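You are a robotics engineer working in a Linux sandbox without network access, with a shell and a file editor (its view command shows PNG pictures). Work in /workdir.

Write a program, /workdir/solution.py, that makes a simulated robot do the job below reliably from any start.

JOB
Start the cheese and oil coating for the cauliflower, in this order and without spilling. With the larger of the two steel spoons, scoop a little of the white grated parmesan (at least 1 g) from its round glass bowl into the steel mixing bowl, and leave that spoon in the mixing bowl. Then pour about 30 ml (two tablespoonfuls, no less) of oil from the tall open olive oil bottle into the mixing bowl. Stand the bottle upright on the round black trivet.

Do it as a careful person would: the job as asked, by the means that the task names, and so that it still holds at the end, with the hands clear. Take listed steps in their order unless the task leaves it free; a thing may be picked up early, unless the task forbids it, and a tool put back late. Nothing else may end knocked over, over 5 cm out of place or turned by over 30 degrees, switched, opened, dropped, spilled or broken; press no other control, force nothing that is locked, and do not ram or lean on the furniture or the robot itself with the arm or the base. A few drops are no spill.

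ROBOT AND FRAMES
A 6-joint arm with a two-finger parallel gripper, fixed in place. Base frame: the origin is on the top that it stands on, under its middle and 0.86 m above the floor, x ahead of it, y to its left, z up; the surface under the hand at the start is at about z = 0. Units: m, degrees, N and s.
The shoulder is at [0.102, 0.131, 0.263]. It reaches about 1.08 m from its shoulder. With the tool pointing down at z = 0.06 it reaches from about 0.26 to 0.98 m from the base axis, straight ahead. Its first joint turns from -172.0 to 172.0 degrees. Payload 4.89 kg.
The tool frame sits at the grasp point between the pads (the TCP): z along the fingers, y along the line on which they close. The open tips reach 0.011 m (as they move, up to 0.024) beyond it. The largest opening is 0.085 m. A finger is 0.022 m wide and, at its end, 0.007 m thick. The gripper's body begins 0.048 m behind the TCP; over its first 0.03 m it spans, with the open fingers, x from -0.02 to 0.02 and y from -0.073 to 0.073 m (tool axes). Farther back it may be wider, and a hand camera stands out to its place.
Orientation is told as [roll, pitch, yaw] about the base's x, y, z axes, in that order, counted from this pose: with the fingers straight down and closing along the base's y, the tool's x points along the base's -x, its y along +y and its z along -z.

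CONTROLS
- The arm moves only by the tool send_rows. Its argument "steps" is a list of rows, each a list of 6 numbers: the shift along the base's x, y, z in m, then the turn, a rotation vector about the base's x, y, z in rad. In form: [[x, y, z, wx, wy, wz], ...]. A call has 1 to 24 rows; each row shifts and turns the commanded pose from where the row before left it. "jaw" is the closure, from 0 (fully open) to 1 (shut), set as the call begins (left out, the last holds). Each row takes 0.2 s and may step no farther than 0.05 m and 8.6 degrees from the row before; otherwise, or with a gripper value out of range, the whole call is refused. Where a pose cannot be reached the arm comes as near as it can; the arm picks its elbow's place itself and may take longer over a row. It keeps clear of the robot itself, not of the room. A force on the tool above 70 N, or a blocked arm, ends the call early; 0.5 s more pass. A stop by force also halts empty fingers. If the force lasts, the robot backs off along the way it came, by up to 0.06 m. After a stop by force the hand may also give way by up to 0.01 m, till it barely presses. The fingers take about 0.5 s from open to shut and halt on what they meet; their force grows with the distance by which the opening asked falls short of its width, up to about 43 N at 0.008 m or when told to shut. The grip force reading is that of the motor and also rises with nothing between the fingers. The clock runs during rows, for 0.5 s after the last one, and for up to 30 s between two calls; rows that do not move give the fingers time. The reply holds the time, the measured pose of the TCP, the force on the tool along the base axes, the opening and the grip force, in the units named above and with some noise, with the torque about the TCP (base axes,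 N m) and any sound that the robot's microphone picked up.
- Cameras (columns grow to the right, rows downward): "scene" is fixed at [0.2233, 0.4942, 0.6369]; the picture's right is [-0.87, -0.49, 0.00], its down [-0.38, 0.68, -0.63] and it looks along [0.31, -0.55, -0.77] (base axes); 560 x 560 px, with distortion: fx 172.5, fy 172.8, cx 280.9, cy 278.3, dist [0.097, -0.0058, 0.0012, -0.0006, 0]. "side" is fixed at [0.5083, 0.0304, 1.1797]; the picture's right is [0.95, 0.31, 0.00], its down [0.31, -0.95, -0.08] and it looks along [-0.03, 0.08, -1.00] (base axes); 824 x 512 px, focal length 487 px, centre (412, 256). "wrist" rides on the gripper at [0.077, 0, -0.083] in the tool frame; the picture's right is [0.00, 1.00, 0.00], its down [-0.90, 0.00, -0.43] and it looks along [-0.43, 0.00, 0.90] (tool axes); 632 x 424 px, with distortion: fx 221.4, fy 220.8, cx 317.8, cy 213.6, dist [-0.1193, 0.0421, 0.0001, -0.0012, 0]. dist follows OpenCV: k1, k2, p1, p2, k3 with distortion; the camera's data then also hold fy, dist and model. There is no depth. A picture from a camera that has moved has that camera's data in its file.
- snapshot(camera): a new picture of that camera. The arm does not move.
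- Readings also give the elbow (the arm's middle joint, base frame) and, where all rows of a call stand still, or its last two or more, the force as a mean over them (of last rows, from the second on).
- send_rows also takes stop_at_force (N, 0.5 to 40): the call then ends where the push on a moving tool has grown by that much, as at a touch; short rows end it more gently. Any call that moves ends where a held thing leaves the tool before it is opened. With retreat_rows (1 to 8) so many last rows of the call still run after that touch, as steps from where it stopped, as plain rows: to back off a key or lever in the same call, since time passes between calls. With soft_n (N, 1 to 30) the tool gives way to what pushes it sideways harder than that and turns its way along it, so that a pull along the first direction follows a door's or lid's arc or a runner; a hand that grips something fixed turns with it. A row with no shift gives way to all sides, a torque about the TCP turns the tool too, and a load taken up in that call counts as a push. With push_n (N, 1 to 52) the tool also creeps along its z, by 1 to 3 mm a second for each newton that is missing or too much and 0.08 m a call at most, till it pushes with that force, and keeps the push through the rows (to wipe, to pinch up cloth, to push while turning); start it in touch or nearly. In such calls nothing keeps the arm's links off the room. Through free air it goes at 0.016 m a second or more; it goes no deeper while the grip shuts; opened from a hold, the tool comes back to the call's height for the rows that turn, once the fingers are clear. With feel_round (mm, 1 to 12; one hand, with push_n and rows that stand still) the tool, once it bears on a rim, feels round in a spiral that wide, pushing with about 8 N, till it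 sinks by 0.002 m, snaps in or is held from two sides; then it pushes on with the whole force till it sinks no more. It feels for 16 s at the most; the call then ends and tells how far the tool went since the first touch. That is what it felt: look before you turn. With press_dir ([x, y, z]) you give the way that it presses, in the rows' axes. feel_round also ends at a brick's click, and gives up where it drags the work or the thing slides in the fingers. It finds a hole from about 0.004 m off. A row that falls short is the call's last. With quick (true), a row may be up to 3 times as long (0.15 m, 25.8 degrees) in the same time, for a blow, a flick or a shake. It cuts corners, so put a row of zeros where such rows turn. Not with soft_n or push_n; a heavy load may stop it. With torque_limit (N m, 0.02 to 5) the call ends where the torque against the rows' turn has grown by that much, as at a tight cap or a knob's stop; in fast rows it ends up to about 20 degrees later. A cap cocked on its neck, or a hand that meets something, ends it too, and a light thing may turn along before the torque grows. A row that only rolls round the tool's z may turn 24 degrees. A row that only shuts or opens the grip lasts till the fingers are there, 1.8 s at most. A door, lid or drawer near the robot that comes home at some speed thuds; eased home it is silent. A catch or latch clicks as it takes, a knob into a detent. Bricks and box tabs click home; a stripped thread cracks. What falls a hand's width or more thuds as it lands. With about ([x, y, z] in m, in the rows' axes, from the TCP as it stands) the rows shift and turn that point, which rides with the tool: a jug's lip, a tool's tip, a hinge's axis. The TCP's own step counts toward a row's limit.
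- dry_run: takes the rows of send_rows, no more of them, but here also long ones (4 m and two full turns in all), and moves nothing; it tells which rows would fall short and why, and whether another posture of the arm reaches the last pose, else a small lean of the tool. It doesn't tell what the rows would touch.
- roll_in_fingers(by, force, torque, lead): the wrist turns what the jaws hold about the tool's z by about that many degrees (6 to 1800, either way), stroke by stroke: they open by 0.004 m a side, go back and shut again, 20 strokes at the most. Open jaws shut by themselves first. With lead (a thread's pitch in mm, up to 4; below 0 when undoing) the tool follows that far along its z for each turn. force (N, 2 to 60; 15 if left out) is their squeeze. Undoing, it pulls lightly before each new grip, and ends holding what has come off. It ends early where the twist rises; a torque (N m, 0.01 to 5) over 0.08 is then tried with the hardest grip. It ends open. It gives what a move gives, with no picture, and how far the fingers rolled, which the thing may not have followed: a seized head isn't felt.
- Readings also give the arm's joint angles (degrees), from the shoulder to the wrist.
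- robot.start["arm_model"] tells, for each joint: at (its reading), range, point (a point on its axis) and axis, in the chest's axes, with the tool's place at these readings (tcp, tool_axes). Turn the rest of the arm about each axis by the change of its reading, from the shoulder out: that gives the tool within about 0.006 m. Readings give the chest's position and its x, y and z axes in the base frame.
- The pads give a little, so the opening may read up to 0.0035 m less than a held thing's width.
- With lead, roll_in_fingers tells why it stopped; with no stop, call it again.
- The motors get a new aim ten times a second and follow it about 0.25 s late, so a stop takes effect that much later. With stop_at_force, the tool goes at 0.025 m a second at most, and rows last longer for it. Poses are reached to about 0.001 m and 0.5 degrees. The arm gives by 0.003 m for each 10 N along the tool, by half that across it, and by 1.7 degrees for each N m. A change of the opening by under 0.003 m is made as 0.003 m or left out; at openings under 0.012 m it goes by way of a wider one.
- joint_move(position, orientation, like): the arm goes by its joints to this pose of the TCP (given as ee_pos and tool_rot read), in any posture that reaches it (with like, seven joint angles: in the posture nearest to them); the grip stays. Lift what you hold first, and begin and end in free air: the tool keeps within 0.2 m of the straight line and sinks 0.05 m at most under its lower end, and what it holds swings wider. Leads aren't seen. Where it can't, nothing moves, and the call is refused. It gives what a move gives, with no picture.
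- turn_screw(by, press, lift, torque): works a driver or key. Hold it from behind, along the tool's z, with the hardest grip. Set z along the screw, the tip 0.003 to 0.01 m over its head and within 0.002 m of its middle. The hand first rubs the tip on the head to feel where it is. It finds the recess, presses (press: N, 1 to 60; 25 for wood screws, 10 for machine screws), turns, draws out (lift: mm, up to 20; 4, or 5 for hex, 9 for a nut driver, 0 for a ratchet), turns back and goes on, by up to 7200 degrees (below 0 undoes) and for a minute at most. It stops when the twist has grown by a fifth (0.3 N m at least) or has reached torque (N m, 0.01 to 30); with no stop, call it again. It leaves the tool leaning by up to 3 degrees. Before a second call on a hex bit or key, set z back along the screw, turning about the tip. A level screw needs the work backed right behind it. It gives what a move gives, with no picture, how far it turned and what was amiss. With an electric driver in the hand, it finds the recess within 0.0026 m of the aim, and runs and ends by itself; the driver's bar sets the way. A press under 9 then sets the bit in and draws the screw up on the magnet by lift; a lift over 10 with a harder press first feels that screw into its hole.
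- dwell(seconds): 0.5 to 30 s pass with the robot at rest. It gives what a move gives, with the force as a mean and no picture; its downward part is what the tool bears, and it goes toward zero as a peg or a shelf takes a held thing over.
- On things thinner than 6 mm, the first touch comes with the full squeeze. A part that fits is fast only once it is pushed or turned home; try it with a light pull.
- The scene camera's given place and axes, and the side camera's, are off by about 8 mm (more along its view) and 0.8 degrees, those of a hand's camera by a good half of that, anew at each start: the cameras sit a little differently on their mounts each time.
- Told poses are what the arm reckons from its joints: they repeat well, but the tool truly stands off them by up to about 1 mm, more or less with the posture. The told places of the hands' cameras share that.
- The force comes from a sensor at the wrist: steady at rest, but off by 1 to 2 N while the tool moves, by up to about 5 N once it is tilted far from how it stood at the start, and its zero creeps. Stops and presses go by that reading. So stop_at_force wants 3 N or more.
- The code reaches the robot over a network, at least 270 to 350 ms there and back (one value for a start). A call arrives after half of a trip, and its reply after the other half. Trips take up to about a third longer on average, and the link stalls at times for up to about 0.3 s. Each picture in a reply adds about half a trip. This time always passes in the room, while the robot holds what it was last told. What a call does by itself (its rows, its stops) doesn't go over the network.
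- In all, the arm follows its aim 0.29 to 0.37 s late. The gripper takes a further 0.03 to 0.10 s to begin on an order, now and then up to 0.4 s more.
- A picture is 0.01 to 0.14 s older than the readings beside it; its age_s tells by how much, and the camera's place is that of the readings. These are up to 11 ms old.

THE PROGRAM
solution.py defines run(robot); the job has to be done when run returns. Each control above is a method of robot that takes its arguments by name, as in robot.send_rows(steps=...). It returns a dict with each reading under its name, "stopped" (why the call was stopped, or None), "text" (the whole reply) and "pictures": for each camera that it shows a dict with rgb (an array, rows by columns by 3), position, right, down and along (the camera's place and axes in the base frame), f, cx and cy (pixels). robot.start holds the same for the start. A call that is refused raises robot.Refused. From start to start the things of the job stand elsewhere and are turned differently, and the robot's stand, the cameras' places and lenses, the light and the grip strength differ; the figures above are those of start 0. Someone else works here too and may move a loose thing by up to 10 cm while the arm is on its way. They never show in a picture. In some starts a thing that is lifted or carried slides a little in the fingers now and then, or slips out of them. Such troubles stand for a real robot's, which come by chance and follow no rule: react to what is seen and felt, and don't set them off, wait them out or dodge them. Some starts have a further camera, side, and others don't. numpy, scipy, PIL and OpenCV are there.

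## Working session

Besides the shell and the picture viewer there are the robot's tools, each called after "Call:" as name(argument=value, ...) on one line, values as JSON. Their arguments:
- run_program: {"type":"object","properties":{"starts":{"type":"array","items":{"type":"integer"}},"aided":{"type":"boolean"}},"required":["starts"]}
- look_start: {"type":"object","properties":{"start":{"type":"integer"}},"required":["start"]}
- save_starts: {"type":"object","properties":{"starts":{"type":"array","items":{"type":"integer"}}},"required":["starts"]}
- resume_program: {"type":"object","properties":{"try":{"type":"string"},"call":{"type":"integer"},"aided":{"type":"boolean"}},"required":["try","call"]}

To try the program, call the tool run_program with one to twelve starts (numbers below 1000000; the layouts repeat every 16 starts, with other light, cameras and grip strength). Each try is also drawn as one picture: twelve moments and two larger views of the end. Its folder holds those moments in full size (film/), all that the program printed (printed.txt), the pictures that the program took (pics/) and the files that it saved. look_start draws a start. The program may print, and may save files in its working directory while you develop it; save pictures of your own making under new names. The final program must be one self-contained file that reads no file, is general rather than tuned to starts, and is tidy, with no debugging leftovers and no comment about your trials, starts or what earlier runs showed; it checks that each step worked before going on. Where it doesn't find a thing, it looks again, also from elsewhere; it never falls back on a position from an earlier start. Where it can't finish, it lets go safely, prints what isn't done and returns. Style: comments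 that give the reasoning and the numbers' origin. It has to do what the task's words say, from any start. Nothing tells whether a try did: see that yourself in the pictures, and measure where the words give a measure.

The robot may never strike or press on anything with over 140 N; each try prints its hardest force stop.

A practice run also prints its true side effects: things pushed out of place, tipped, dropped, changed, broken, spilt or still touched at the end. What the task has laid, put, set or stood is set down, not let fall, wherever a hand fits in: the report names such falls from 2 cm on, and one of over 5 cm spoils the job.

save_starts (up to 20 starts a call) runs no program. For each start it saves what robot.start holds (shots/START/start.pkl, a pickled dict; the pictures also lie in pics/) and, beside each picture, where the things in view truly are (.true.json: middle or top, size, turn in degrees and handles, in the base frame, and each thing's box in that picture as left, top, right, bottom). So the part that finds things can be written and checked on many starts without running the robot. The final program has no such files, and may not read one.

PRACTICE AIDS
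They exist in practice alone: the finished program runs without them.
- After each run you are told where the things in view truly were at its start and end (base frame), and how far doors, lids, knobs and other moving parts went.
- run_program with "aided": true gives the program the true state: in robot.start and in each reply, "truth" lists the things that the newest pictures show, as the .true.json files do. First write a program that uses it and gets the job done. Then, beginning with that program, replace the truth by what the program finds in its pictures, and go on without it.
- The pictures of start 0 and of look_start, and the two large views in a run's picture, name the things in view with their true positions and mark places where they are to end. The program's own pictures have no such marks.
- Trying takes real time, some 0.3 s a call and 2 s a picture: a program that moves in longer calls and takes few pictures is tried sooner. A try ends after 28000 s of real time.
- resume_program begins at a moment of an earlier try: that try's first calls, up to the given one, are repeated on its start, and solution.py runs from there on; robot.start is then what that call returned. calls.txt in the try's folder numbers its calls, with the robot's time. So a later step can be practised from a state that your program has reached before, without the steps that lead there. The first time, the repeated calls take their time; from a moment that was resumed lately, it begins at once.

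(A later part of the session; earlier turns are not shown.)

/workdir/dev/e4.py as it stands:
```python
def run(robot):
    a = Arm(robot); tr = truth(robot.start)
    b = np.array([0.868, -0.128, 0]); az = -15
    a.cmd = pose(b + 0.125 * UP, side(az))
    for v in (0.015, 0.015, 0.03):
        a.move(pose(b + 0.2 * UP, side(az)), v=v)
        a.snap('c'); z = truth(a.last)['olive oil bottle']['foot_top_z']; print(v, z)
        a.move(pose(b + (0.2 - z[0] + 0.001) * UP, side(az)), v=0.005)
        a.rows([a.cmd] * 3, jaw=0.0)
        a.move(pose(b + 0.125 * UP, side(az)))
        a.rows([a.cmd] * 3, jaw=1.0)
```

```bash
cd /workdir/dev; sed -n 341,661p p2_vis.py
```

```text
    return np.clip((read(view.rgb, pixels).min(-1) / view.white - 0.5) / 0.3, 0, 1)


def stands_out(view, pixels, step):
    """1 where the picture differs from the median colour round it: on small things, not along big edges."""
    colour = (45 * np.log(read(view.rgb, pixels) + 10)).astype(np.uint8)
    usual = cv2.medianBlur(colour, 2 * round(0.035 / step) + 1)
    return np.tanh(np.abs(colour - usual.astype(np.float32)).max(-1) / 45 / 0.2)


def gather(image, points, step, weights=1.0):
    """Weighted mean of a level grid's image over these points, with their origin at each cell."""
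    cells = np.round(points[:, 1::-1] / step).astype(int)
    half = np.abs(cells).max()
    kernel = np.zeros((2 * half + 1,) * 2, np.float32)
    np.add.at(kernel, tuple(cells.T + half), weights / len(cells))
    return cv2.filter2D(image.astype(np.float32), -1, kernel, borderType=cv2.BORDER_CONSTANT)


def band(inner, outer):
    points = level_grid(np.zeros(3), outer, 0.001).reshape(-1, 3)
    radii = np.linalg.norm(points, axis=1)
    return points[(radii >= inner) & (radii <= outer)]


def outline_map(edges, outline, step):
    """How well the edge directions fit the outline with its origin at each cell."""
    along = outline[:, 1] - outline[:, 0]
    expected = -np.exp(2j * np.arctan2(along[:, 1], along[:, 0]))
    return sum(gather(part(edges), outline.mean(1), step, part(expected)) for part in (np.real, np.imag))


def peaks(scores, count, spacing):
    """Row and column of the highest cells that lie at least spacing cells apart."""
    scores = scores.astype(np.float32)
    for _ in range(count):
        column, row = cv2.minMaxLoc(scores)[3]
        yield row, column
        cv2.circle(scores, (column, row), int(spacing), -1e9, -1)


def search_grid(centre, half, height, margin):
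    step = float(np.clip(half / 100, 0.0015, 0.0025))     # about a pixel, in close and in far views
    return level_grid(flat(centre) + height * UP, half + margin, step), step


def standing(point, azimuth=0.0):
    return pose(flat(point), turn(UP, azimuth))


# ---------------------------------------------------------------- finding the things
# Each finder searches a square round a centre and returns the thing's pose and a score.

def fit_rim(views, name, near, enough=0.6):
    return fit(lambda poses: outline_score(views, placed(poses, RIMS[name]), enough), standing(near),
               [0.002, 0.002, 0, 0, 0, 0], rounds=6)


def find_bowl(views, centre, half):
    grid, step = search_grid(centre, half, BOWL_HEIGHT, BOWL_RADIUS)
    scores = outline_map(from_above(views, grid, edge_direction), RIMS['mixing bowl'], step)
    return best_of(fit_rim(views, 'mixing bowl', grid[cell]) for cell in peaks(scores, 3, 0.03 / step))


def find_trivet(views, centre, half):
    """A ring whose inside is filled with parallel ribs."""
    grid, step = search_grid(centre, half, TRIVET_HEIGHT - 0.002, TRIVET_RADIUS)
    edges = from_above(views, grid, edge_direction)
    ribs = np.hypot(*(gather(part(edges), band(0, 0.07), step) for part in (np.real, np.imag)))
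    cell = next(peaks(outline_map(edges, RIMS['trivet'], step) + np.minimum(ribs, 0.4), 1, 1))
    T, score = fit_rim(views, 'trivet', grid[cell])
    return T, score * min(1, ribs[cell] / 0.2)


def find_parmesan(views, centre, half):
    """A round white heap inside a glass rim. Salt, butter and timer are smaller or lack the rim."""
    grid, step = search_grid(centre, half, HEAP_HEIGHT, GLASS_RADIUS)
    white = from_above(views, grid, whiteness)
    heap = gather(white, band(0.6 * HEAP_RADIUS, 0.9 * HEAP_RADIUS), step) - gather(white, band(0.044, 0.055), step)
    fits = [(fit_rim(views, 'parmesan', grid[cell]), heap[cell]) for cell in peaks(heap, 4, 0.04 / step)]
    return best_of((T, score * share) for (T, score), share in fits)


def find_cauliflower(views, centre, half):
    grid, step = search_grid(centre, half, 0.6 * CAULIFLOWER_HEIGHT, CAULIFLOWER_RADIUS)
    white = from_above(views, grid, whiteness)
    scores = gather(white, band(0, 0.065), step) - gather(white, band(0.085, 0.11), step)
    cell = next(peaks(scores, 1, 1))
    return standing(grid[cell]), scores[cell]


def spoon_score(views, poses):
    """The worse of handle and bowl counts most, for many things have a long edge or a round one."""
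    handle, bowl, around = (outline_score(views, placed(poses, part)) for part in (SPOON_HANDLE, SPOON_BOWL, ROUND_SPOON))
    return (handle + bowl + np.minimum(handle, bowl)) / 3 - np.maximum(around, 0)


def lying_spoons(views, centre, half):
    """Where the large spoon may lie flat: poses and scores, best first."""
    grid, step = search_grid(centre, half, 0.009, SPOON_TIP[0])
    marks = from_above(views, grid, lambda view, pixels: stands_out(view, pixels, step))
    points = band(0, 0.12)
    outside = np.hypot(np.maximum(np.abs(points[:, 1]) - np.interp(points[:, 0], *SPOON_EDGE.T[:2]), 0),
                       np.maximum(np.abs(points[:, 0]) - SPOON_TIP[0], 0))
    parts = [points[(outside == 0) & part] for part in (points[:, 0] < 0.03, points[:, 1] > 0.008, points[:, 1] < -0.008)]
    parts.append(points[(outside > 0.007) & (outside < 0.02)])
    best, azimuths = np.full(marks.shape, -1.0), np.zeros(marks.shape)
    for azimuth in range(0, 360, 4):
        handle, left, right, around = (gather(marks, part @ turn(UP, azimuth).T, step) for part in parts)
        scores = np.sqrt(np.abs(handle * np.minimum(left, right))) - 1.5 * around
        azimuths[scores > best] = azimuth
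        best = np.maximum(best, scores)
    best[np.linalg.norm(grid, axis=2) > 1.05] = -1        # fingers that point down reach no farther
    hits = []
    for cell in peaks(best, 5, 0.03 / step):
        T, score = fit_spoon(views, standing(grid[cell], azimuths[cell]), [0.003, 0.003, 0, 2, 0, 0], rounds=7)
        hits.append((T, score + best[cell]))
    return ranked(hits)


def fit_spoon(views, start, slack, pivot=(0, 0, 0), rounds=9):
    return fit(lambda poses: spoon_score(views, poses), start, slack, pivot, rounds)


def leaning_spoon(views, name, bowl):
    """The spoon as it leans in a bowl, mainly by its handle: cheese and reflections may hide the rest."""
    def score(poses):
        handle, rest, around = (outline_score(views, placed(poses, part))
                                for part in (SPOON_HANDLE, SPOON_BOWL, ROUND_SPOON[ROUND_SPOON[:, 0, 0] < -0.02]))
        return handle + 0.4 * rest - np.maximum(around, 0)

    poses = all_moves(*bowl[:2], azimuth=np.arange(0, 360, 1.5))[:, None] @ all_moves(y=np.arange(-0.024, 0.025, 0.002))
    return fit_best(score, poses.reshape(-1, 4, 4) @ spoon_at(np.zeros(3), 0, *LEANING[name]),
                    [0.006, 0.001, 0.002, 1, 3, 0], on_spoon(-0.02), rounds=7)


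def spoon_in_space(views, guess, first_view):
    """The spoon's whole pose from two views, for one that has fallen may lie tilted on other things.

    The view that gave the guess left the height open, so poses along its line of sight are tried.
    """
    ray = first_view.camera[:3, 3] - guess[:3, 3]
    tilts = all_moves(pitch=np.arange(-24, 25, 4))
    poses = np.concatenate([shifted(guess, rise * ray / ray[2]) @ tilts for rise in np.arange(-0.012, 0.05, 0.002)])
    free, score = fit_best(lambda poses: spoon_score(views, poses), poses, [0.003, 0.002, 0.002, 1.5, 2, 8])
    lying = [fit_spoon(views, standing(guess[:3, 3], azimuth_of(guess[:3, 0])) @ rolled, [0.003, 0.003, 0, 2, 0, 0])
             for rolled in all_moves(roll=(0, -ROCKED, ROCKED), pivot=0.009 * UP)]
    return best_of([*lying, (free, 0.85 * score)])        # three more freedoms always fit a little better


def strayed(poses, last, pads):
    """How far the point between the pads has slid along the thing's x axis since the last pose (m)."""
    return np.abs(np.einsum('ni,ni->n', poses[:, :3, 0], apply(last, pads) - poses[:, :3, 3]) - pads[0])


def held_spoon(view, taken, last, pads):
    """The spoon's pose in the pads, which let it slide and pitch from how it was taken.

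    Its mirror images and the rims under it offer false edges, so a pose near the last one is preferred.
    """
    def score(poses):
        angle = np.degrees(np.arccos(np.clip(poses[:, :3, 0] @ last[:3, 0], -1, 1)))
        return outline_score([view], placed(poses, SPOON_FRONT)) - 5 * strayed(poses, last, pads) - 0.002 * angle

    pitches = all_moves(y=np.arange(-0.002, 0.0021, 0.001), pitch=np.arange(-10, 60, 1.5), pivot=pads)
    poses = taken @ pitches[:, None] @ all_moves(x=np.arange(-0.014, 0.015, 0.002))
    return fit_best(score, poses.reshape(-1, 4, 4), [0.001, 0.0005, 0, 0.3, 0.8, 0], pads, rounds=6)


def heap_on(view, spoon):
    """How much of the spoon's length (m) is heaped from side to side; its highlights are narrower.

    Cheese gathers at the tip. It is twice as bright as the bare steel behind it, and nearly white.
    """
    places = np.arange(0.04, 0.094, 0.001)
    halves = np.minimum(0.75 * np.interp(places, *SPOON_EDGE.T[:2]), 0.013)
    points = np.array([on_spoon(along) + 0.003 * UP + np.linspace(-half, half, 15)[:, None] * Y
                       for along, half in zip(places, halves)])
    bright = read(view.rgb, view.pixels(apply(spoon, points))).min(-1)
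    least = max(1.5 * np.percentile(bright[places < 0.06], 30), 0.52 * view.white)
    return 0.001 * np.sum((bright > least).mean(1) > 0.75)


def dark_column(view, feet):
    """How much darker the picture is along upright lines over these feet than to both sides of them."""
    aside = np.cross(feet - view.camera[:3, 3], UP)
    aside *= 0.055 / (np.linalg.norm(aside, axis=-1, keepdims=True) + 1e-6)
    darkness = cv2.erode(blur(np.log(view.rgb[..., [0, 2]].mean(2) + 10), 1), np.ones((3, 3)))    # wipes out the print
    total = seen = 0
    for height in np.linspace(0.02, 0.12, 6):
        pixels = [view.pixels(feet + height * UP + side * aside) for side in (-1, 0, 1)]
        left, middle, right = (read(darkness, place) for place in pixels)
        free = np.min([read(view.free, place) for place in pixels], 0)
        total, seen = total + free * np.clip(np.minimum(left, right) - middle, -0.2, 0.6), seen + free
    return total / 6, seen / 6


def bottle_score(views, poses):
    return outline_score(views, lambda view: bottle_outline(view, poses))


def fit_bottle(views, start, slack):
    return fit(lambda poses: bottle_score(views, poses), start, slack)


def find_bottle(views, centre, half):
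    """The standing bottle: a dark column of oil in all views, and the contours of its glass."""
    step = 0.008
    grid = level_grid(flat(centre), half, step)
    dark, seen = np.sum([dark_column(view, grid) for view in views], 0)
    scores = blur(dark / (seen + 0.5), 1)
    fits = [(fit_bottle(views, standing(grid[cell], azimuth), [0.006, 0.006, 0, 10, 0, 0]), scores[cell])
            for cell in peaks(scores, 3, 0.06 / step) for azimuth in (0, 30, 60)]
    return best_of((T, score + darker) for (T, score), darker in fits)


def held_bottle(view, last, pads):
    """The bottle's pose in the pads, between which it can slide down and pitch.

    Coming nearer looks much like pitching, but nothing pushes it that way: a pose without it is preferred.
    """
    def score(poses):
        return bottle_score([view], poses) - 10 * strayed(poses, last, pads)

    slack = [0.001, 0.001, 0.002, 1, 1, 0]
    poses = last @ all_moves(pitch=np.arange(-8, 9), pivot=pads)[:, None] @ all_moves(z=np.arange(-0.1, 0.01, 0.001))
    return best_of([fit(score, last, slack, pads), fit_best(score, poses.reshape(-1, 4, 4), slack, pads)])


def contour_prints(view, poses):
    """For each pose, the run of brightness across each stroke of the bottle's contours, at even contrast."""
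    ends = view.pixels(bottle_outline(view, poses))
    middle, across = ends.mean(-2, keepdims=True), np.diff(ends, axis=-2)[..., ::-1] * [-1, 1]
    across /= np.linalg.norm(across, axis=-1, keepdims=True) + 1e-6
    runs = read(blur(view.grey, 0.8), np.float32(middle + np.arange(-5, 6)[:, None] * across))
    runs -= runs.mean(-1, keepdims=True)
    return read(view.free, middle) * runs / np.sqrt((runs ** 2).sum(-1, keepdims=True) + 0.02)


def track_bottle(view, last, pads, prints):
    """The held bottle's pose by the prints of an earlier picture, and their likeness (1 at best).

    Glass has several edges side by side, among which a fresh fit wanders by a millimetre, or some ml.
    """
    def score(poses):
        return (contour_prints(view, poses) * prints).sum((1, 2)) / (prints ** 2).sum()

    slides = all_moves(x=np.arange(-3, 4) / 1000, z=np.arange(-30, 5) / 1000, pitch=(-3, -1.5, 0, 1.5, 3), pivot=pads)
    return fit_best(score, last @ slides, [0.0005, 0, 0.0005, 0.5, 0.7, 0], pads)


# Each finder with the score that it must reach: about two thirds of what the true thing gets.
FINDERS = {'mixing bowl': (find_bowl, 0.38), 'parmesan': (find_parmesan, 0.2), 'trivet': (find_trivet, 0.3),
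           'bottle': (find_bottle, 0.62)}
# Likewise for a spoon that lies, leans or is held, a near bottle, a rim under the hand and the oil's line.
LIES, LEANS, HELD, STANDS, RIM_SHOWS, OIL_SHOWS = 0.22, 0.34, 0.24, 0.27, 0.25, 0.3


# ---------------------------------------------------------------- the oil

def oil_surface(view, bottle, last=None):
    """How high the oil stands over the foot's middle in the tilted bottle, and how clearly that shows.

    At 70 degrees or more it draws a line on the near wall above the labels, dark below and light above.
    Its line on the far wall looks alike, so both must fit. No portion lowers it by 9 mm from the last.
    """
    up, heights = bottle[2, :3], np.arange(LABEL_TOP + 0.004, 0.2, 0.001)
    step = 0.00002
    surfaces = heights.mean() * up[2] + np.arange(-0.024, 0.012, step)

    def rise(side, heights, pixel):
        """Nearly 1 where the brightness doubles within a pixel up one wall; pixel is its size there."""
        across = (surfaces[:, None] - up[2] * heights) / up[1]
        deep = side * bottle_hollow(heights, across)
        wall = np.stack(np.broadcast_arrays(deep, across - deep * up[0] / up[1], heights), -1)
        slope = gaussian_filter1d(read(view.grey, view.pixels(apply(bottle, wall))), pixel / step, axis=0, order=1)
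        return np.tanh(5 * slope * pixel / step) * (np.abs(deep) > 0.015)

    near = rise(-1, heights, 0.00024).mean(1)
    far = maximum_filter1d(np.abs(rise(1, heights - 0.01, 0.0005)).mean(1), round(0.002 / step))    # refraction shifts it
    likely = True if last is None else np.abs(surfaces - last + 0.0035) < 0.0055
    roughly = surfaces[np.argmax(likely * (near + 0.6 * far))]
    best = np.argmax(near * (np.abs(surfaces - roughly) < 0.001))
    return surfaces[best], near[best]


class Oil:
    """What the bottle holds and how it runs out, reckoned from its inner shape in small cells."""

    # The glass takes more room than its contours tell: a millimetre of the upright level is 2.5 ml, not 3.
    CELL, HOLDS = 0.0005, 0.84
    # The head is the ml that stand over the level at which the flow begins. Over a round lip the
    # stream grows with its square; RATE (1 / ml s) is the weir formula's for this mouth and surface.
    RATE = 0.0025

    def __init__(self):
        self.heights, self.across = np.meshgrid(np.arange(0.008, BOTTLE_HEIGHT, self.CELL), np.arange(-0.03, 0.03, self.CELL))
        self.cells = 2e6 * self.HOLDS * bottle_hollow(self.heights, self.across) * self.CELL ** 2
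        self.poured = 0.0
        self.clinging = 45.0                  # ml that surface tension holds over the lip: a film of 4 mm

    def volume(self, up, surface):
        """The ml under a surface; up is given in the bottle's axes."""
        return np.sum(self.cells * np.clip((surface - self.heights * up[2] - self.across * up[1]) / self.CELL + 0.5, 0, 1))

    def tilt_for(self, volume):
        """The tilt at which that volume reaches up to the lip."""
        tilts = np.arange(70, 100)
        kept = np.array([self.volume((0, -sin(tilt), cos(tilt)), BOTTLE_HEIGHT * cos(tilt) - MOUTH_RADIUS * sin(tilt))
                         for tilt in tilts])
        return np.interp(-volume, -kept, tilts)

    def head_for(self, portion, seconds):
        """The head of which that portion runs out in that time."""
        return portion / 2 + np.sqrt(portion ** 2 / 4 + portion / (self.RATE * seconds))

    def mend(self, measured, expected, seconds):
        """Put a measured portion in place of the expected one, and mend most of the error in the head."""
        self.poured += measured - expected
        lacking = self.head_for(expected, seconds) - self.head_for(max(measured, 0), seconds)
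        self.clinging = np.clip(self.clinging + 0.7 * lacking, 0, 120)
```

```bash
cd /workdir/dev; grep -n "open('p3_job.py')" /tmp/e.py; cat ed.py; sed -n "$(grep -n "s=open('p3_job.py').read()" /tmp/e.py | cut -d: -f1),\$p" /tmp/e.py > /tmp/e3.py; (echo "from ed import *"; cat /tmp/e3.py) > /tmp/e4.py; grep -n "self.todo" /tmp/e4.py p3_job.py; grep -n "^s=\(cut\|sub\)" /tmp/e4.py | cut -c1-170
```

```text
126:s=open('p3_job.py').read()
def sub(s,a,b):
    assert s.count(a)==1,(s.count(a),a); return s.replace(a,b)
def cut(s,a,b,new=''):
    assert s.count(a)==1,(s.count(a),a)
    i=s.index(a); j=s.index(b,i) if b else len(s); return s[:i]+new+s[j:]
/tmp/e4.py:3:s=sub(s,'''        self.todo = [''','''        self.cheese, self.furrows = 0.0, []               # g in the mixing bowl, and the strokes' directions
/tmp/e4.py:4:        self.todo = [''')
p3_job.py:33:        self.todo = ['cheese into the bowl', 'spoon left in the bowl', 'oil into the bowl', 'bottle on the trivet']
p3_job.py:43:        self.todo = [other for other in self.todo if other != step]
3:s=sub(s,'''        self.todo = [''','''        self.cheese, self.furrows = 0.0, []               # g in the mixing bowl, and the strokes' directions
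5:s=cut(s,"# The spoon balances about","def over_spoon(",'''# The spoon balances about 0.01 m ahead of its middle. The pads take the handle just behind the
39:s=cut(s,"def gauge_spoon(worker):","# ---------------------------------------------------------------- the oil",'''def gauge_spoon(worker):
219:s=cut(s,"SAFE_TILT = 74","def search_bottle(",'''SAFE_TILT = 77                                # oil that reaches the shoulder begins to run at 80 degrees
226:s=cut(s,"def approach(worker, option):","def holding_bottle(",'''def approach(worker, option):
270:s=cut(s,"def gauge_oil(worker","def pour(worker, oil):",'''class Gauge:
```

```bash
cd /workdir/dev; cat /tmp/e4.py
```

```text
from ed import *
s=open('p3_job.py').read()
s=sub(s,'''        self.todo = [''','''        self.cheese, self.furrows = 0.0, []               # g in the mixing bowl, and the strokes' directions
        self.todo = [''')
s=cut(s,"# The spoon balances about","def over_spoon(",'''# The spoon balances about 0.01 m ahead of its middle. The pads take the handle just behind the
# middle, where it is 8 mm wide and arches 10 mm over the table, their tips 1.5 mm over the table.
# The other two holds only serve to fetch it from where a dish is in the fingers' way.
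HOLDS, SPOON_OPENING = (-0.012, -0.04, 0.012), 0.024
SPOON_GRIP = pose(HOLDS[0] * X + 0.0023 * UP - TIP_REACH * fingers_down(180, -4)[:, 2], fingers_down(180, -4))
FINGER_TIPS = box((-0.011, 0.011), np.array([-1, 1]) * (SPOON_OPENING / 2 + 0.007), (TIP_REACH,))
# The tip's paths: m ahead of the bowl's middle, m over the table, and the spoon's pitch in degrees.
# Scooping enters steeply to clear the rim, sweeps just over the glass floor and levels up the far wall.
DIVE = [(0.02, 0.1, 0), (0.0, 0.08, 30), (-0.015, 0.06, 55), (-0.015, 0.035, 55)]
SCOOP = [DIVE[-1], (-0.012, 0.01, 55), (-0.002, 0.005, 45), (0.012, 0.005, 37), (0.024, 0.0075, 32), (0.032, 0.014, 27),
         (0.037, 0.024, 22), (0.041, 0.037, 13), (0.04, 0.056, 0), (0.03, 0.07, -8), DIVE[0]]
# Grated cheese clings to a steep spoon, so it is tipped to 80 degrees with the tip under the rim.
# Drawing the tip back keeps the camera, which then hangs low, off the far rim.
DUMP = [(0.025, 0.125, 0), (0.02, 0.1, 0), (0.015, 0.07, 25), (-0.012, 0.06, 60), (-0.033, 0.064, 80)]
# It is let go with its tip on the floor and its handle as near the rim as the fingers allow.
LEAVE = [DUMP[-1], (0.0, 0.03, 55), (0.008, 0.009, 50)]
ENOUGH, WORTH_CARRYING = 1.5, 0.5             # g: the 1 g asked for with a margin for the estimate, and a third of it


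def grams_in(heap):
    """A heap widens with the spoon as it grows. One of 20 mm is 40 shreds, 5 mm thick at 0.5 g per ml."""
    return 1.3 * (heap / 0.02) ** 2


def spoon_path(worker, bowl, keys, azimuth, veer=0):
    """The tool's poses for the spoon along the azimuth, while its tip runs across the bowl veered from that."""
    keys = np.array(keys)
    marks = np.linspace(0, len(keys) - 1, 3 * len(keys) - 2)
    rows = np.column_stack([np.interp(marks, np.arange(len(keys)), column) for column in keys.T])
    return [spoon_at(worker.place(bowl) + ahead * heading(azimuth + veer), azimuth, 0, height, pitch) @ worker.grip
            for ahead, height, pitch in rows]


''')
s=cut(s,"def gauge_spoon(worker):","# ---------------------------------------------------------------- the oil",'''def gauge_spoon(worker):
    """Measure in the last picture how the spoon sits in the pads, and return the grams on it."""
    view = worker.view_of_load(softness=1.2)  # so near, its edge is broad and mottled
    spoon, score = held_spoon(view, view.tool @ inverse(worker.first_grip), view.tool @ inverse(worker.grip),
                              on_spoon(worker.first_grip[0, 3]))
    if score < HELD:
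        raise Mishap('the spoon is not seen in the fingers')
    worker.grip = inverse(spoon) @ view.tool
    return grams_in(heap_on(view, spoon))


def check_hold(worker):
    """To scoop, the tip must be known to a few millimetres and the fingers must clear the glass."""
    distance, angle = apart(worker.grip, SPOON_GRIP)
    if worker.cheese < ENOUGH and (distance > 0.018 or angle > 14):
        raise Mishap('the spoon sits badly in the fingers')


def grasp_spoon(worker, along):
    """Go down to the handle at that place and take it. Tells whether the fingers got there."""
    arm, spoon, pads = worker.arm, worker.places['spoon'], on_spoon(along)
    grip = shifted(SPOON_GRIP, (along - HOLDS[0]) * X)
    # A handle that is rolled by 14 degrees against the pads flips on edge; up to that they lay it flat.
    roll = Rotation.from_matrix(spoon[:3, :3]).as_euler('ZYX', degrees=True)[2]
    askew = all_moves(roll=-0.4 * roll, pivot=pads)[0]

    def descent(twist):
        """The last joint has a gap in its range; the closing fingers undo a small twist."""
        grasp = all_moves(azimuth=twist, pivot=apply(spoon, pads))[0] @ spoon @ askew @ grip
        grasp = shifted(grasp, max(0.0015 - apply(grasp, FINGER_TIPS)[:, 2].min(), 0) * UP)
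        return line(shifted(grasp, 0.085 * UP), grasp)

    twist = worker.choose((0, 6, -6, 12, -12, 18, -18), descent, lambda twist: abs(twist) / 100,
                          without=['spoon', 'mixing bowl'], floor=-1)
    worker.travel(descent(twist)[0])
    if spoon[2, 3] < 0.01:                    # in a bowl, too little of it shows for this check
        spoon, score = fit_spoon([worker.look()], spoon, [0.001, 0.001, 0, 0.7, 0, 0])
        if score < 0.8 * LIES:
            raise Mishap('the spoon is no longer where it lay')
    path = descent(twist)
    arm.follow(path, speed=0.025, stop_at_force=5)
    if arm.tool[2, 3] > path[-1][2, 3] + 0.004:
        arm.go(path[:1], speed=0.08)
        return False
    worker.take('spoon', shifted(grip, (arm.tool - spoon @ askew @ grip)[2, 3] * UP), EMPTY, 0.014)
    return True


def pick_spoon(worker):
    if not any(grasp_spoon(worker, along) for along in HOLDS):
        raise Mishap('the fingers do not get down to the spoon')
    worker.arm.go([shifted(worker.arm.aim, 0.1 * UP)], speed=0.08)
    worker.look()
    gauge_spoon(worker)
    check_hold(worker)


def lay_spoon(worker):
    """Lay the spoon where it first lay. The pads swing down round its tip, which levels one that hangs."""
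    home = standing(worker.homes['spoon'][:3, 3], azimuth_of(worker.homes['spoon'][:3, 0]))
    reach = SPOON_TIP[0] - HOLDS[0]
    path = [shifted(home @ SPOON_GRIP, reach * ((1 - cos(angle)) * home[:3, 0] + sin(angle) * UP) + 0.002 * UP)
            for angle in range(90, -1, -10)]
    worker.travel(shifted(path[0], 0.04 * UP))
    worker.arm.go(path[:1], speed=0.08)
    worker.arm.holding = False
    worker.arm.follow(path, stop_at_force=10)
    worker.grip = SPOON_GRIP
    worker.let_go(SPOON_OPENING)


def bring_over(worker, bowl, keys, veers, cost):
    """Carry the spoon to the start of a path in a bowl. Returns its azimuth and veer, and the grams on the spoon."""
    def plan():
        return worker.choose(list(product(range(0, 360, 10), veers)), lambda way: spoon_path(worker, bowl, keys, *way),
                             lambda way: cost(*way), without=[bowl], floor=-1)

    for _ in range(3):
        worker.locate(bowl, spoon_path(worker, bowl, keys, *plan())[0])
        gauge_spoon(worker)
        if bowl == 'parmesan':
            worker.mind_cauliflower([worker.view])
        way = plan()
        worker.travel(spoon_path(worker, bowl, keys, *way)[0])
        worker.look()
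        grams = gauge_spoon(worker)
        if worker.still_there(bowl):
            return way, grams
    raise Trouble(f'the {bowl} does not show under the spoon')


def scoop(worker):
    """Scoop till there is enough on the spoon to carry over."""
    def in_furrow(azimuth, veer):
        """The cheese does not run back, so a stroke must end 60 degrees beside the earlier ones."""
        return 1e-4 * abs(veer) + sum(0.04 * max(1 - abs(wrap(azimuth + veer - old)) / 60, 0) for old in worker.furrows)

    while len(worker.furrows) < ATTEMPTS:
        way, _ = bring_over(worker, 'parmesan', DIVE + SCOOP, (0, -35, 35) if worker.furrows else (0,), in_furrow)
        check_hold(worker)
        worker.arm.go(spoon_path(worker, 'parmesan', DIVE, *way), speed=0.1)
        worker.furrows.append(sum(way))
        worker.arm.go(spoon_path(worker, 'parmesan', SCOOP, *way), speed=0.045, spin=16)
        worker.look()
        if gauge_spoon(worker) >= WORTH_CARRYING:
            return
    raise Trouble('too little cheese stays on the spoon')


def tip_out(worker):
    """Tip the spoon over in the mixing bowl and count what has come off. Returns the spoon's azimuth."""
    def in_the_way(azimuth, _):
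        """The handle will stand out over the rim, so it should be 0.05 m clear of the work with the bottle."""
        spoon = spoon_at(worker.place('mixing bowl'), azimuth, *LEANING['mixing bowl'])
        return 0.5 * max(0.05 - clearance(later, spoon_posts(spoon), floor=-1), 0)

    arm, later = worker.arm, space_for_oil(worker)
    (azimuth, _), grams = bring_over(worker, 'mixing bowl', DUMP + LEAVE, (0,), in_the_way)
    path = spoon_path(worker, 'mixing bowl', DUMP, azimuth)
    arm.go(path[:7], speed=0.08, spin=25)
    worker.cheese += grams                    # it is under the rim now, and stays there if the spoon falls
    arm.go(path[7:], speed=0.08, spin=25)
    worker.look()
    if gauge_spoon(worker) > 0.1:
        arm.send([shifted(path[-1], by * UP) for by in (0.02, 0) * 4])
        worker.look()
        worker.cheese -= min(gauge_spoon(worker), grams)
    return azimuth


def leave_in_bowl(worker, azimuth):
    arm = worker.arm
    arm.go(spoon_path(worker, 'mixing bowl', LEAVE, azimuth), speed=0.04, spin=20)
    worker.let_go(SPOON_OPENING)
    arm.go([shifted(arm.aim, 0.02 * UP - 0.06 * arm.aim[:3, 2])], speed=0.08)
    worker.locate('mixing bowl', arm.aim, DOWNWARD)
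    spoon, score = leaning_spoon([worker.view], 'mixing bowl', worker.place('mixing bowl'))
    if score < LEANS:
        raise Mishap('the spoon is not seen in the mixing bowl')
    worker.places['spoon'] = spoon


def spoon_over(worker):
    """Go to and fro with the held spoon till enough cheese is in the mixing bowl, and leave it there."""
    while True:
        if worker.cheese < ENOUGH:
            scoop(worker)
        azimuth = tip_out(worker)
        if worker.cheese >= ENOUGH:
            return leave_in_bowl(worker, azimuth)
        worker.arm.go(spoon_path(worker, 'mixing bowl', DUMP, azimuth)[::-1], speed=0.1)


def add_cheese(worker):
    # Utensils are laid out where the work is, so the search begins amid bowl, trivet and bottle.
    arm, around = worker.arm, np.mean([worker.place(name) for name in ('mixing bowl', 'trivet', 'bottle')], 0)
    for _ in range(2 * ATTEMPTS):
        try:
            if worker.load:                   # it sits badly: lay it down, to take it anew
                lay_spoon(worker)
            arm.grip(SPOON_OPENING)
            if 'spoon' in worker.places:
                around = worker.place('spoon')
                arm.go([shifted(arm.aim, max(0.16 - arm.aim[2, 3], 0.02) * UP)], speed=0.08)
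            if search_spoon(worker, around) != 'mixing bowl' or worker.cheese < ENOUGH:
                pick_spoon(worker)
                spoon_over(worker)
            return worker.done('spoon left in the bowl')
        except Mishap as mishap:
            print('Trying again:', mishap)
            if worker.still_holds():
                arm.follow([shifted(arm.aim, max(0.16 - arm.aim[2, 3], 0) * UP)], speed=0.08)
        finally:
            if worker.cheese >= ENOUGH:
                worker.done('cheese into the bowl')
    raise Trouble('the spoon keeps getting away')


''')
# oil
s=cut(s,"SAFE_TILT = 74","def search_bottle(",'''SAFE_TILT = 77                                # oil that reaches the shoulder begins to run at 80 degrees
# The oil lies flat, and can be gauged, up to 7 degrees short of where it begins to run.
GAUGED_AT = np.array([-9.5, -8.5, -7.5])
WANTED, LEAST = 38.0, 34.5                    # ml: 30, and a margin for the gauge's error of about 3 ml


''')
s=cut(s,"def approach(worker, option):","def holding_bottle(",'''def approach(worker, option):
    """The tool's way to the bottle from 0.15 m off, a pose that turns it to face the hand, and the way up."""
    face, askew, short, dip = option
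    grasp, turned = (worker.places['bottle'] @ standing(np.zeros(3), face + by) @ bottle_grip(short, dip)
                     for by in (askew, 2 * askew))
    back = -flat(grasp[:3, 2])
    return [shifted(grasp, 0.11 * UP + 0.15 * back), *line(shifted(grasp, 0.03 * UP + 0.085 * back), grasp, 4), turned,
            shifted(grasp, 0.02 * UP), shifted(grasp, 0.11 * UP + 0.03 * back)]


def plan_grip(worker):
    """Which face the hand comes to, how far askew, how far short of the axis it stops, and its dip.

    The last three help at the edge of the arm's reach.
    """
    options = [(face, askew, short, dip) for face in (0, 90, 180, 270) for askew in range(-28, 29, 7)
               for short, dip in ((0, 10), (0.012, 10), (0.012, 0))]
    return worker.choose(options, lambda option: approach(worker, option),
                         lambda option: abs(option[1]) / 700 + option[2] - option[3] / 500, without=['bottle'])


def take_bottle(worker):
    arm, option = worker.arm, plan_grip(worker)
    for stage in (0, 1):                      # it may be moved meanwhile, so the hand looks twice as it nears
        worker.travel(approach(worker, option)[stage])
        bottle, score = fit_bottle([worker.look()], worker.places['bottle'], [0.002, 0.002, 0, 1, 0, 0])
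        if score < STANDS:
            raise Mishap('the bottle is no longer where it stood')
        worker.places['bottle'] = bottle
    _, *path, turned, raised, lifted = approach(worker, option)
    arm.go(path, speed=0.06)
    if option[1]:                             # friction would keep it askew in the pads, so it is turned where it stands
        arm.grip(0)
        arm.go([turned], spin=15)
        arm.grip(FULL_OPENING)
        arm.go(path[-1:], spin=15)
    worker.take('bottle', bottle_grip(*option[2:]), 0.055, 0.066)
    arm.go([raised], speed=0.03)
    check_bottle(worker)
    arm.go([lifted], speed=0.08)
    check_bottle(worker)


''')
s=cut(s,"def gauge_oil(worker","def pour(worker, oil):",'''class Gauge:
    """Reads the oil in the tilted bottle at one pose of the tool, so that all readings err alike."""

    def __init__(self, worker, oil, stand):
        self.worker, self.oil, self.stand = worker, oil, stand
        self.prints = self.surface = None

    def read(self):
        """The ml in the bottle, or NaN if the oil's line does not show."""
        worker = self.worker
        worker.arm.go([self.stand], spin=10)
        worker.look()
        view = worker.view_of_load()
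        if self.prints is None:
            self.prints = contour_prints(view, worker.held()[None])
        else:
            worker.grip = inverse(track_bottle(view, worker.held(), worker.grip[:3, 3], self.prints)[0]) @ view.tool
        surface, score = oil_surface(view, worker.held(), self.surface)
        if score < OIL_SHOWS:
            return np.nan
        self.surface = surface
        return self.oil.volume(worker.held()[2, :3], surface)


def middle_of(readings):
    """The median of the readings that came to something."""
    if np.isnan(readings).all():
        raise Mishap("the oil's surface does not show")
    return np.nanmedian(readings)


def pour_portion(worker, way, oil, volume, portion):
    """One call times the flow exactly. Returns its seconds: 0.1 for each ml, and 0.8 while tilting in and out."""
    still = round(portion / 2)
    seconds = 0.2 * still + 0.8
    top = oil.tilt_for(volume - oil.clinging - oil.head_for(portion, seconds))
    short = [7.5, 5, 2.5, 0.8, 0] + [0] * still + [0.8, 2.5, 5, 8.5, 12, 14]
    oil.poured += portion                     # this stands if the gauging comes to nothing
    if not worker.arm.send(tilting(worker, way, top - np.array(short))):
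        raise Trouble('the arm did not follow the pour')
    return seconds


def pour_portions(worker, way, oil):
    """Pour in shrinking portions, for each may come out a third off, and gauge after each at three tilts."""
    worker.arm.go(tilting(worker, way, np.linspace(0, SAFE_TILT, 10)), speed=0.15, spin=25)
    check_bottle(worker)
    onset = oil.tilt_for(middle_of([Gauge(worker, oil, worker.arm.aim).read()]) - oil.clinging)
    gauges = [Gauge(worker, oil, stand) for stand in tilting(worker, way, onset + GAUGED_AT)]
    first = np.array([gauge.read() for gauge in gauges])
    volume, gone = middle_of(first), 0.0
    for _ in range(ATTEMPTS):
        if oil.poured >= LEAST or not worker.still_there('mixing bowl'):
            return
        if abs(worker.grip[2, 3] - GRIP_HEIGHT) > SLIDE:
            raise Mishap('the bottle has slid in the fingers')
        portion = np.clip(0.75 * (WANTED - oil.poured), 4, 20)
        seconds = pour_portion(worker, way, oil, volume - gone, portion)
        before, gone = gone, middle_of(first - [gauge.read() for gauge in gauges])
        oil.mend(gone - before, portion, seconds)


''')
open('p3_job.py','w').write(s)
```

```bash
cd /workdir/dev; sed -n 1,250p p3_job.py
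```

```text
# ---------------------------------------------------------------- moving and looking among the things

SEARCH = 0.13                                 # a thing may have been moved by 0.1 m since it was last seen
WORKSPACE = np.array([0.62, 0.0, 0.0]), 0.85  # middle and half side of a square over what the arm reaches
SIZES = {'mixing bowl': (BOWL_RADIUS, BOWL_HEIGHT), 'parmesan': (GLASS_RADIUS, GLASS_HEIGHT),
         'trivet': (TRIVET_RADIUS, TRIVET_HEIGHT), 'cauliflower': (CAULIFLOWER_RADIUS, CAULIFLOWER_HEIGHT),
         'bottle': (0.04, BOTTLE_HEIGHT), 'spoon': (SPOON_TIP[0], SPOON_TIP[2])}
ROBOT_FOOT = [(0.02, 0.0, 0.19, 0.11), (0.06, 0.0, 0.075, 0.33)]    # its plate and its column
ROOMY = 0.08                                  # a gap beyond this is worth no detour
# The wall and tall things stand 0.3 m or more behind the things of the job, and 0.65 m or more from
# the base. So the arm stays within a fence: 0.22 m round those things, and 0.6 m round the base.
FENCE_SIDES, FENCE_MARGIN, FENCE_RADIUS = heading(np.arange(0, 360, 15)), 0.22, 0.6
DOWNWARD = [fingers_down(azimuth, lean) for azimuth in range(0, 360, 20) for lean in (-15, 0, 15)]
ATTEMPTS = 8
inverse = np.linalg.inv


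def spoon_posts(spoon):
    return [(x, y, radius, z + radius) for x, y, z, radius in carried(spoon, WRAPS['spoon'])]


class Worker:
    """The arm with its camera, what it holds, where each thing was last seen, and what is left to do."""

    def __init__(self, robot):
        self.robot, self.arm = robot, Arm(robot)
        self.mount, self.places, self.overview = np.eye(4), {}, []
        self.fence = np.full(len(FENCE_SIDES), np.inf)
        self.load, self.homes = None, {}                  # the held thing, and where each thing was first taken
        self.grip = self.first_grip = np.eye(4)           # the tool's pose in its frame, now and when it was taken
        self.todo = ['cheese into the bowl', 'spoon left in the bowl', 'oil into the bowl', 'bottle on the trivet']
        self.look()

    def place(self, name):
        return flat(self.places[name][:3, 3])

    def held(self):
        return self.arm.tool @ inverse(self.grip)

    def done(self, step):
        self.todo = [other for other in self.todo if other != step]

    def blocking(self):
        return hand_parts(self.arm.gap) + [apply(inverse(self.grip), part) for part in HIDES.get(self.load, [])]

    def look(self):
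        self.picture = self.robot.snapshot(camera='wrist')['pictures']['wrist']
        self.view = View(self.picture, self.mount, self.arm.tool, self.blocking())
        return self.view

    def view_of_load(self, **options):
        """The last picture again, without the mask over the held thing."""
        return View(self.picture, self.mount, self.view.tool, hand_parts(self.arm.gap), **options)

    def posts(self, without):
        """Upright cylinders round the robot's foot, the spoon and all that stands taller than the clutter."""
        posts = list(ROBOT_FOOT)
        for name in set(self.places) - {self.load, *without}:
            if name == 'spoon':
                posts += spoon_posts(self.places[name])
            elif SIZES[name][1] > CLUTTER:
                posts.append((*self.place(name)[:2], *SIZES[name]))
        return posts

    def swept(self, path):
        """Balls that wrap arm, hand and load along a path; None if the joints cannot follow it."""
        balls = [hand_balls(self.arm.gap)] + ([carried(inverse(self.grip), WRAPS[self.load])] if self.load else [])
        angles = [joints_for(T, self.arm.posture) for T in path]
        if any(q is None for q in angles) or np.abs(np.diff(angles, axis=0)).max(initial=0) > 90:
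            return None
        return np.vstack([np.vstack([links(q)[1], carried(T, np.vstack(balls))]) for T, q in zip(path, angles)])

    def room(self, path, without=(), floor=CLUTTER):
        """The least gap that is kept along a path; -1 if it is out of reach."""
        balls = self.swept(path)
        if balls is None:
            return -1.0
        return min(clearance(balls, self.posts(without), floor), np.min(self.fence - balls[:, :3] @ FENCE_SIDES.T - balls[:, 3:]))

    def route(self, goal, onward=()):
        """The lowest way to the goal that is as roomy as its ends, else the roomiest; None if all are tight.

        Evenly turning joints need not keep a load level, so ways that tip it by 10 degrees more are out.
        The arm must also be able to go on from there through the onward poses.
        """
        start, routes = self.arm.aim, []
        wanted = min(self.room([start]), self.room([goal]), ROOMY) - 0.005
        for height, inward in ((0, 0), (0.2, 0), (0.28, 0), (0.36, 0), (0.44, 0), (0.3, 0.12), (0.44, 0.12)):
            if height == 0 or inward or height > min(start[2, 3], goal[2, 3]):
                up, over = (shifted(T, max(height - T[2, 3], 0) * UP - inward * flat(T[:3, 3])) for T in (start, goal))
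                path = line(start, up)[1:] + swing(up, over, self.arm.posture)[1:] + line(over, goal)[1:]
                tilts = [tilt_of(T @ inverse(self.grip)) for T in path]
                gap = -1 if self.load and max(tilts) > max(tilts[0], tilts[-1]) + 10 else self.room(path)
                if gap > max(min(wanted, 0), -1):
                    routes.append((path, min(gap, max(wanted, 0))))
        return next((path for path, _ in ranked(routes)[:3] if self.arm.reaches([*path, *onward])), None)

    def travel(self, goal):
        path = self.route(goal)
        if path is None:
            raise NoRoom('there is no clear way for the arm')
        self.arm.go(path, speed=0.15 if self.load else 0.22)

    def choose(self, options, path_of, cost=lambda option: 0, **rules):
        """The option whose path has most room, less its cost; 100 degrees of joint travel cost 0.01 m."""
        merits = []
        for option in options:
            path = path_of(option)
            gap = self.room(path, **rules)
            if gap > -0.01:                   # balls and cylinders are at least that much too big
                travel = np.abs(joints_for(path[0], self.arm.posture) - self.arm.joints).max()
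                merits.append((option, min(gap, 0.035) - 1e-4 * travel - cost(option)))
        for option, _ in ranked(merits):
            path = path_of(option)
            if self.route(path[0], path):
                return option
        raise NoRoom('no pose of the arm has room for the next move')

    def survey(self):
        """Sweep the camera over the table from well above the bottle, and find the big things roughly.

        The hand stays within the fence's radius. Its height and lean alternate, for the calibration.
        """
        self.arm.go([shifted(self.arm.aim, (0.45 - self.arm.aim[2, 3]) * UP)])
        for azimuths in (np.linspace(70, -70, 6), np.linspace(-84, 84, 7)):
            self.overview = [self.look()]
            for count, azimuth in enumerate(azimuths):
                radius, height, lean = (0.5, 0.43, 12) if count % 2 else (0.45, 0.48, 0)
                self.travel(pose(radius * heading(azimuth) + height * UP, fingers_down(azimuth, lean)))
                self.overview.append(self.look())
            calibrate(self.overview, self.mount)
            for name in [name for name in FINDERS if name not in self.places]:
                found, score = FINDERS[name][0](self.overview, *WORKSPACE)
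                if score > FINDERS[name][1]:
                    self.places[name] = found
            if len(self.places) == len(FINDERS):
                break
        else:
            raise Trouble('not found: ' + ', '.join(set(FINDERS) - set(self.places)))
        extents = np.array([self.place(name) for name in FINDERS]) @ FENCE_SIDES.T
        self.fence = np.maximum(extents.max(0) + FENCE_MARGIN, FENCE_RADIUS)
        self.mind_cauliflower(self.overview)

    def mind_cauliflower(self, views):
        """It is the one tall thing that lies near enough to the parmesan for the hand to meet it."""
        found, score = find_cauliflower(views, self.place('parmesan'), 0.3)
        if score > 0.6:
            self.places['cauliflower'] = found

    def look_at(self, centre, radius, attitudes, near, tried=(), heights=(0.2, 0.26, 0.32)):
        """Take a picture from a new pose in which a round patch shows past hand and load.

        Of such poses, sharp views count, and nearness to the pose that the work will start from.
        """
        patch = centre + np.vstack([size * heading(np.arange(0, 360, 24)) for size in (radius / 2, radius, radius + 0.04)])
        ticks = np.linspace(-0.3, 0.3, 11)
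        eyes = box(ticks, ticks, heights)
        stands = np.array([pose(centre + eye - axes @ CAMERA, axes) for axes in attitudes for eye in eyes])
        in_tool = np.einsum('nji,nmj->nmi', stands[:, :3, :3], patch - stands[:, None, :3, 3])
        free = self.view.free_of([apply(self.view.tool, part) for part in self.blocking()])
        shown = read(free, self.view.pixels(apply(self.view.tool, in_tool))).mean(1)
        sharpness = np.tile(eyes[:, 2] / (eyes * eyes).sum(1), len(attitudes))      # 5 at best
        aligned = np.einsum('nij,ij->n', stands[:, :3, :3], near[:3, :3])           # 3 when alike, -1 when opposed
        merit = shown + 0.04 * sharpness + 0.03 * aligned - 0.5 * np.linalg.norm(stands[:, :3, 3] - near[:3, 3], axis=1)
        for T in stands[np.argsort(-merit)[:len(stands) // 3]]:
            eye = apply(T, CAMERA)
            if all(np.linalg.norm(eye - view.told[:3, 3]) > 0.1 for view in tried) and self.room([T]) > 0.025:
                with suppress(NoRoom):
                    self.travel(T)
                    return self.look()
        raise NoRoom('there is no place to look from')

    def locate(self, name, near, attitudes=None):
        """Find a thing again close up, right before it is worked on. One that has moved gets a second look.

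        Unless attitudes are given, the hand only turns about the upright, which keeps its load level.
        """
        (finder, least), (radius, height), tried = FINDERS[name], SIZES[name], []
        attitudes = attitudes or [turn(UP, by) @ near[:3, :3] for by in range(-60, 61, 15)]
        for _ in range(5):
            view = self.look_at(self.place(name) + height * UP, radius + 0.03 * len(tried), attitudes, near, tried)
            found, score = finder([view], self.place(name), SEARCH + 0.04 * len(tried))
            if score < least:
                tried.append(view)
                continue
            moved = np.linalg.norm(flat(found[:3, 3]) - self.place(name))
            self.places[name] = found
            if moved < 0.03:
                return
        raise Trouble(f'the {name} was not found')

    def still_there(self, name):
        """Whether the last picture shows the thing's rim, or an arc of it, where it was. It refines the place."""
        found, score = fit_rim([self.view], name, self.place(name), enough=0.15)
        if score > RIM_SHOWS:
            self.places[name] = found
        return score > RIM_SHOWS

    def take(self, name, grip, least, most):
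        """Shut the fingers and check by their opening that the thing is between them."""
        self.arm.grip(0)
        if not least < self.arm.gap < most:
            raise Mishap(f'the fingers shut to {1000 * self.arm.gap:.0f} mm, which is not the {name}')
        self.load, self.grip, self.first_grip, self.arm.holding = name, grip, grip, True
        self.homes.setdefault(name, self.held())

    def let_go(self, opening):
        self.places[self.load], self.load, self.arm.holding = self.held(), None, False
        self.arm.grip(opening)

    def still_holds(self):
        """After a mishap: give the fingers time to shut again, then tell by their opening."""
        self.arm.holding = False
        self.arm.rest(1.0)
        if self.load and self.arm.gap < EMPTY:
            self.places[self.load], self.load = standing(self.held()[:3, 3], azimuth_of(self.held()[:3, 0])), None
        self.arm.holding = bool(self.load)
        return self.arm.holding


# ---------------------------------------------------------------- the cheese

# The spoon balances about 0.01 m ahead of its middle. The pads take the handle just behind the
# middle, where it is 8 mm wide and arches 10 mm over the table, their tips 1.5 mm over the table.
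PADS, SPOON_OPENING = on_spoon(-0.012), 0.024
SPOON_GRIP = pose(flat(PADS) + 0.0023 * UP - TIP_REACH * fingers_down(180, -4)[:, 2], fingers_down(180, -4))
# The tip's paths: m ahead of the bowl's middle, m over the table, and the spoon's pitch in degrees.
# Scooping enters steeply to clear the rim, sweeps just over the glass floor and levels up the far wall.
DIVE = [(0.02, 0.1, 0), (0.0, 0.08, 30), (-0.015, 0.06, 55), (-0.015, 0.035, 55)]
SCOOP = [DIVE[-1], (-0.008, 0.011, 52), (0.006, 0.008, 42), (0.02, 0.01, 32), (0.031, 0.021, 24), (0.036, 0.036, 17),
         (0.036, 0.052, 8), (0.03, 0.066, 0), DIVE[0]]
# Grated cheese clings to a steep spoon, so it is tipped to 80 degrees with the tip under the rim.
# Drawing the tip back keeps the camera, which then hangs low, off the far rim.
DUMP = [(0.025, 0.125, 0), (0.02, 0.1, 0), (0.015, 0.07, 25), (-0.012, 0.06, 60), (-0.033, 0.064, 80)]
# It is let go with its tip on the floor and its handle as near the rim as the fingers allow.
LEAVE = [DUMP[-1], (0.0, 0.03, 55), (0.008, 0.009, 50)]
SPOONFUL = 0.014


def spoon_path(worker, bowl, azimuth, keys):
    keys = np.array(keys)
    marks = np.linspace(0, len(keys) - 1, 3 * len(keys) - 2)
    rows = np.column_stack([np.interp(marks, np.arange(len(keys)), column) for column in keys.T])
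    return [spoon_at(worker.place(bowl), azimuth, *row) @ worker.grip for row in rows]


def over_spoon(spoon):
    """The tool's pose 0.1 m over its grip on a spoon that lies level at that pose's place."""
```

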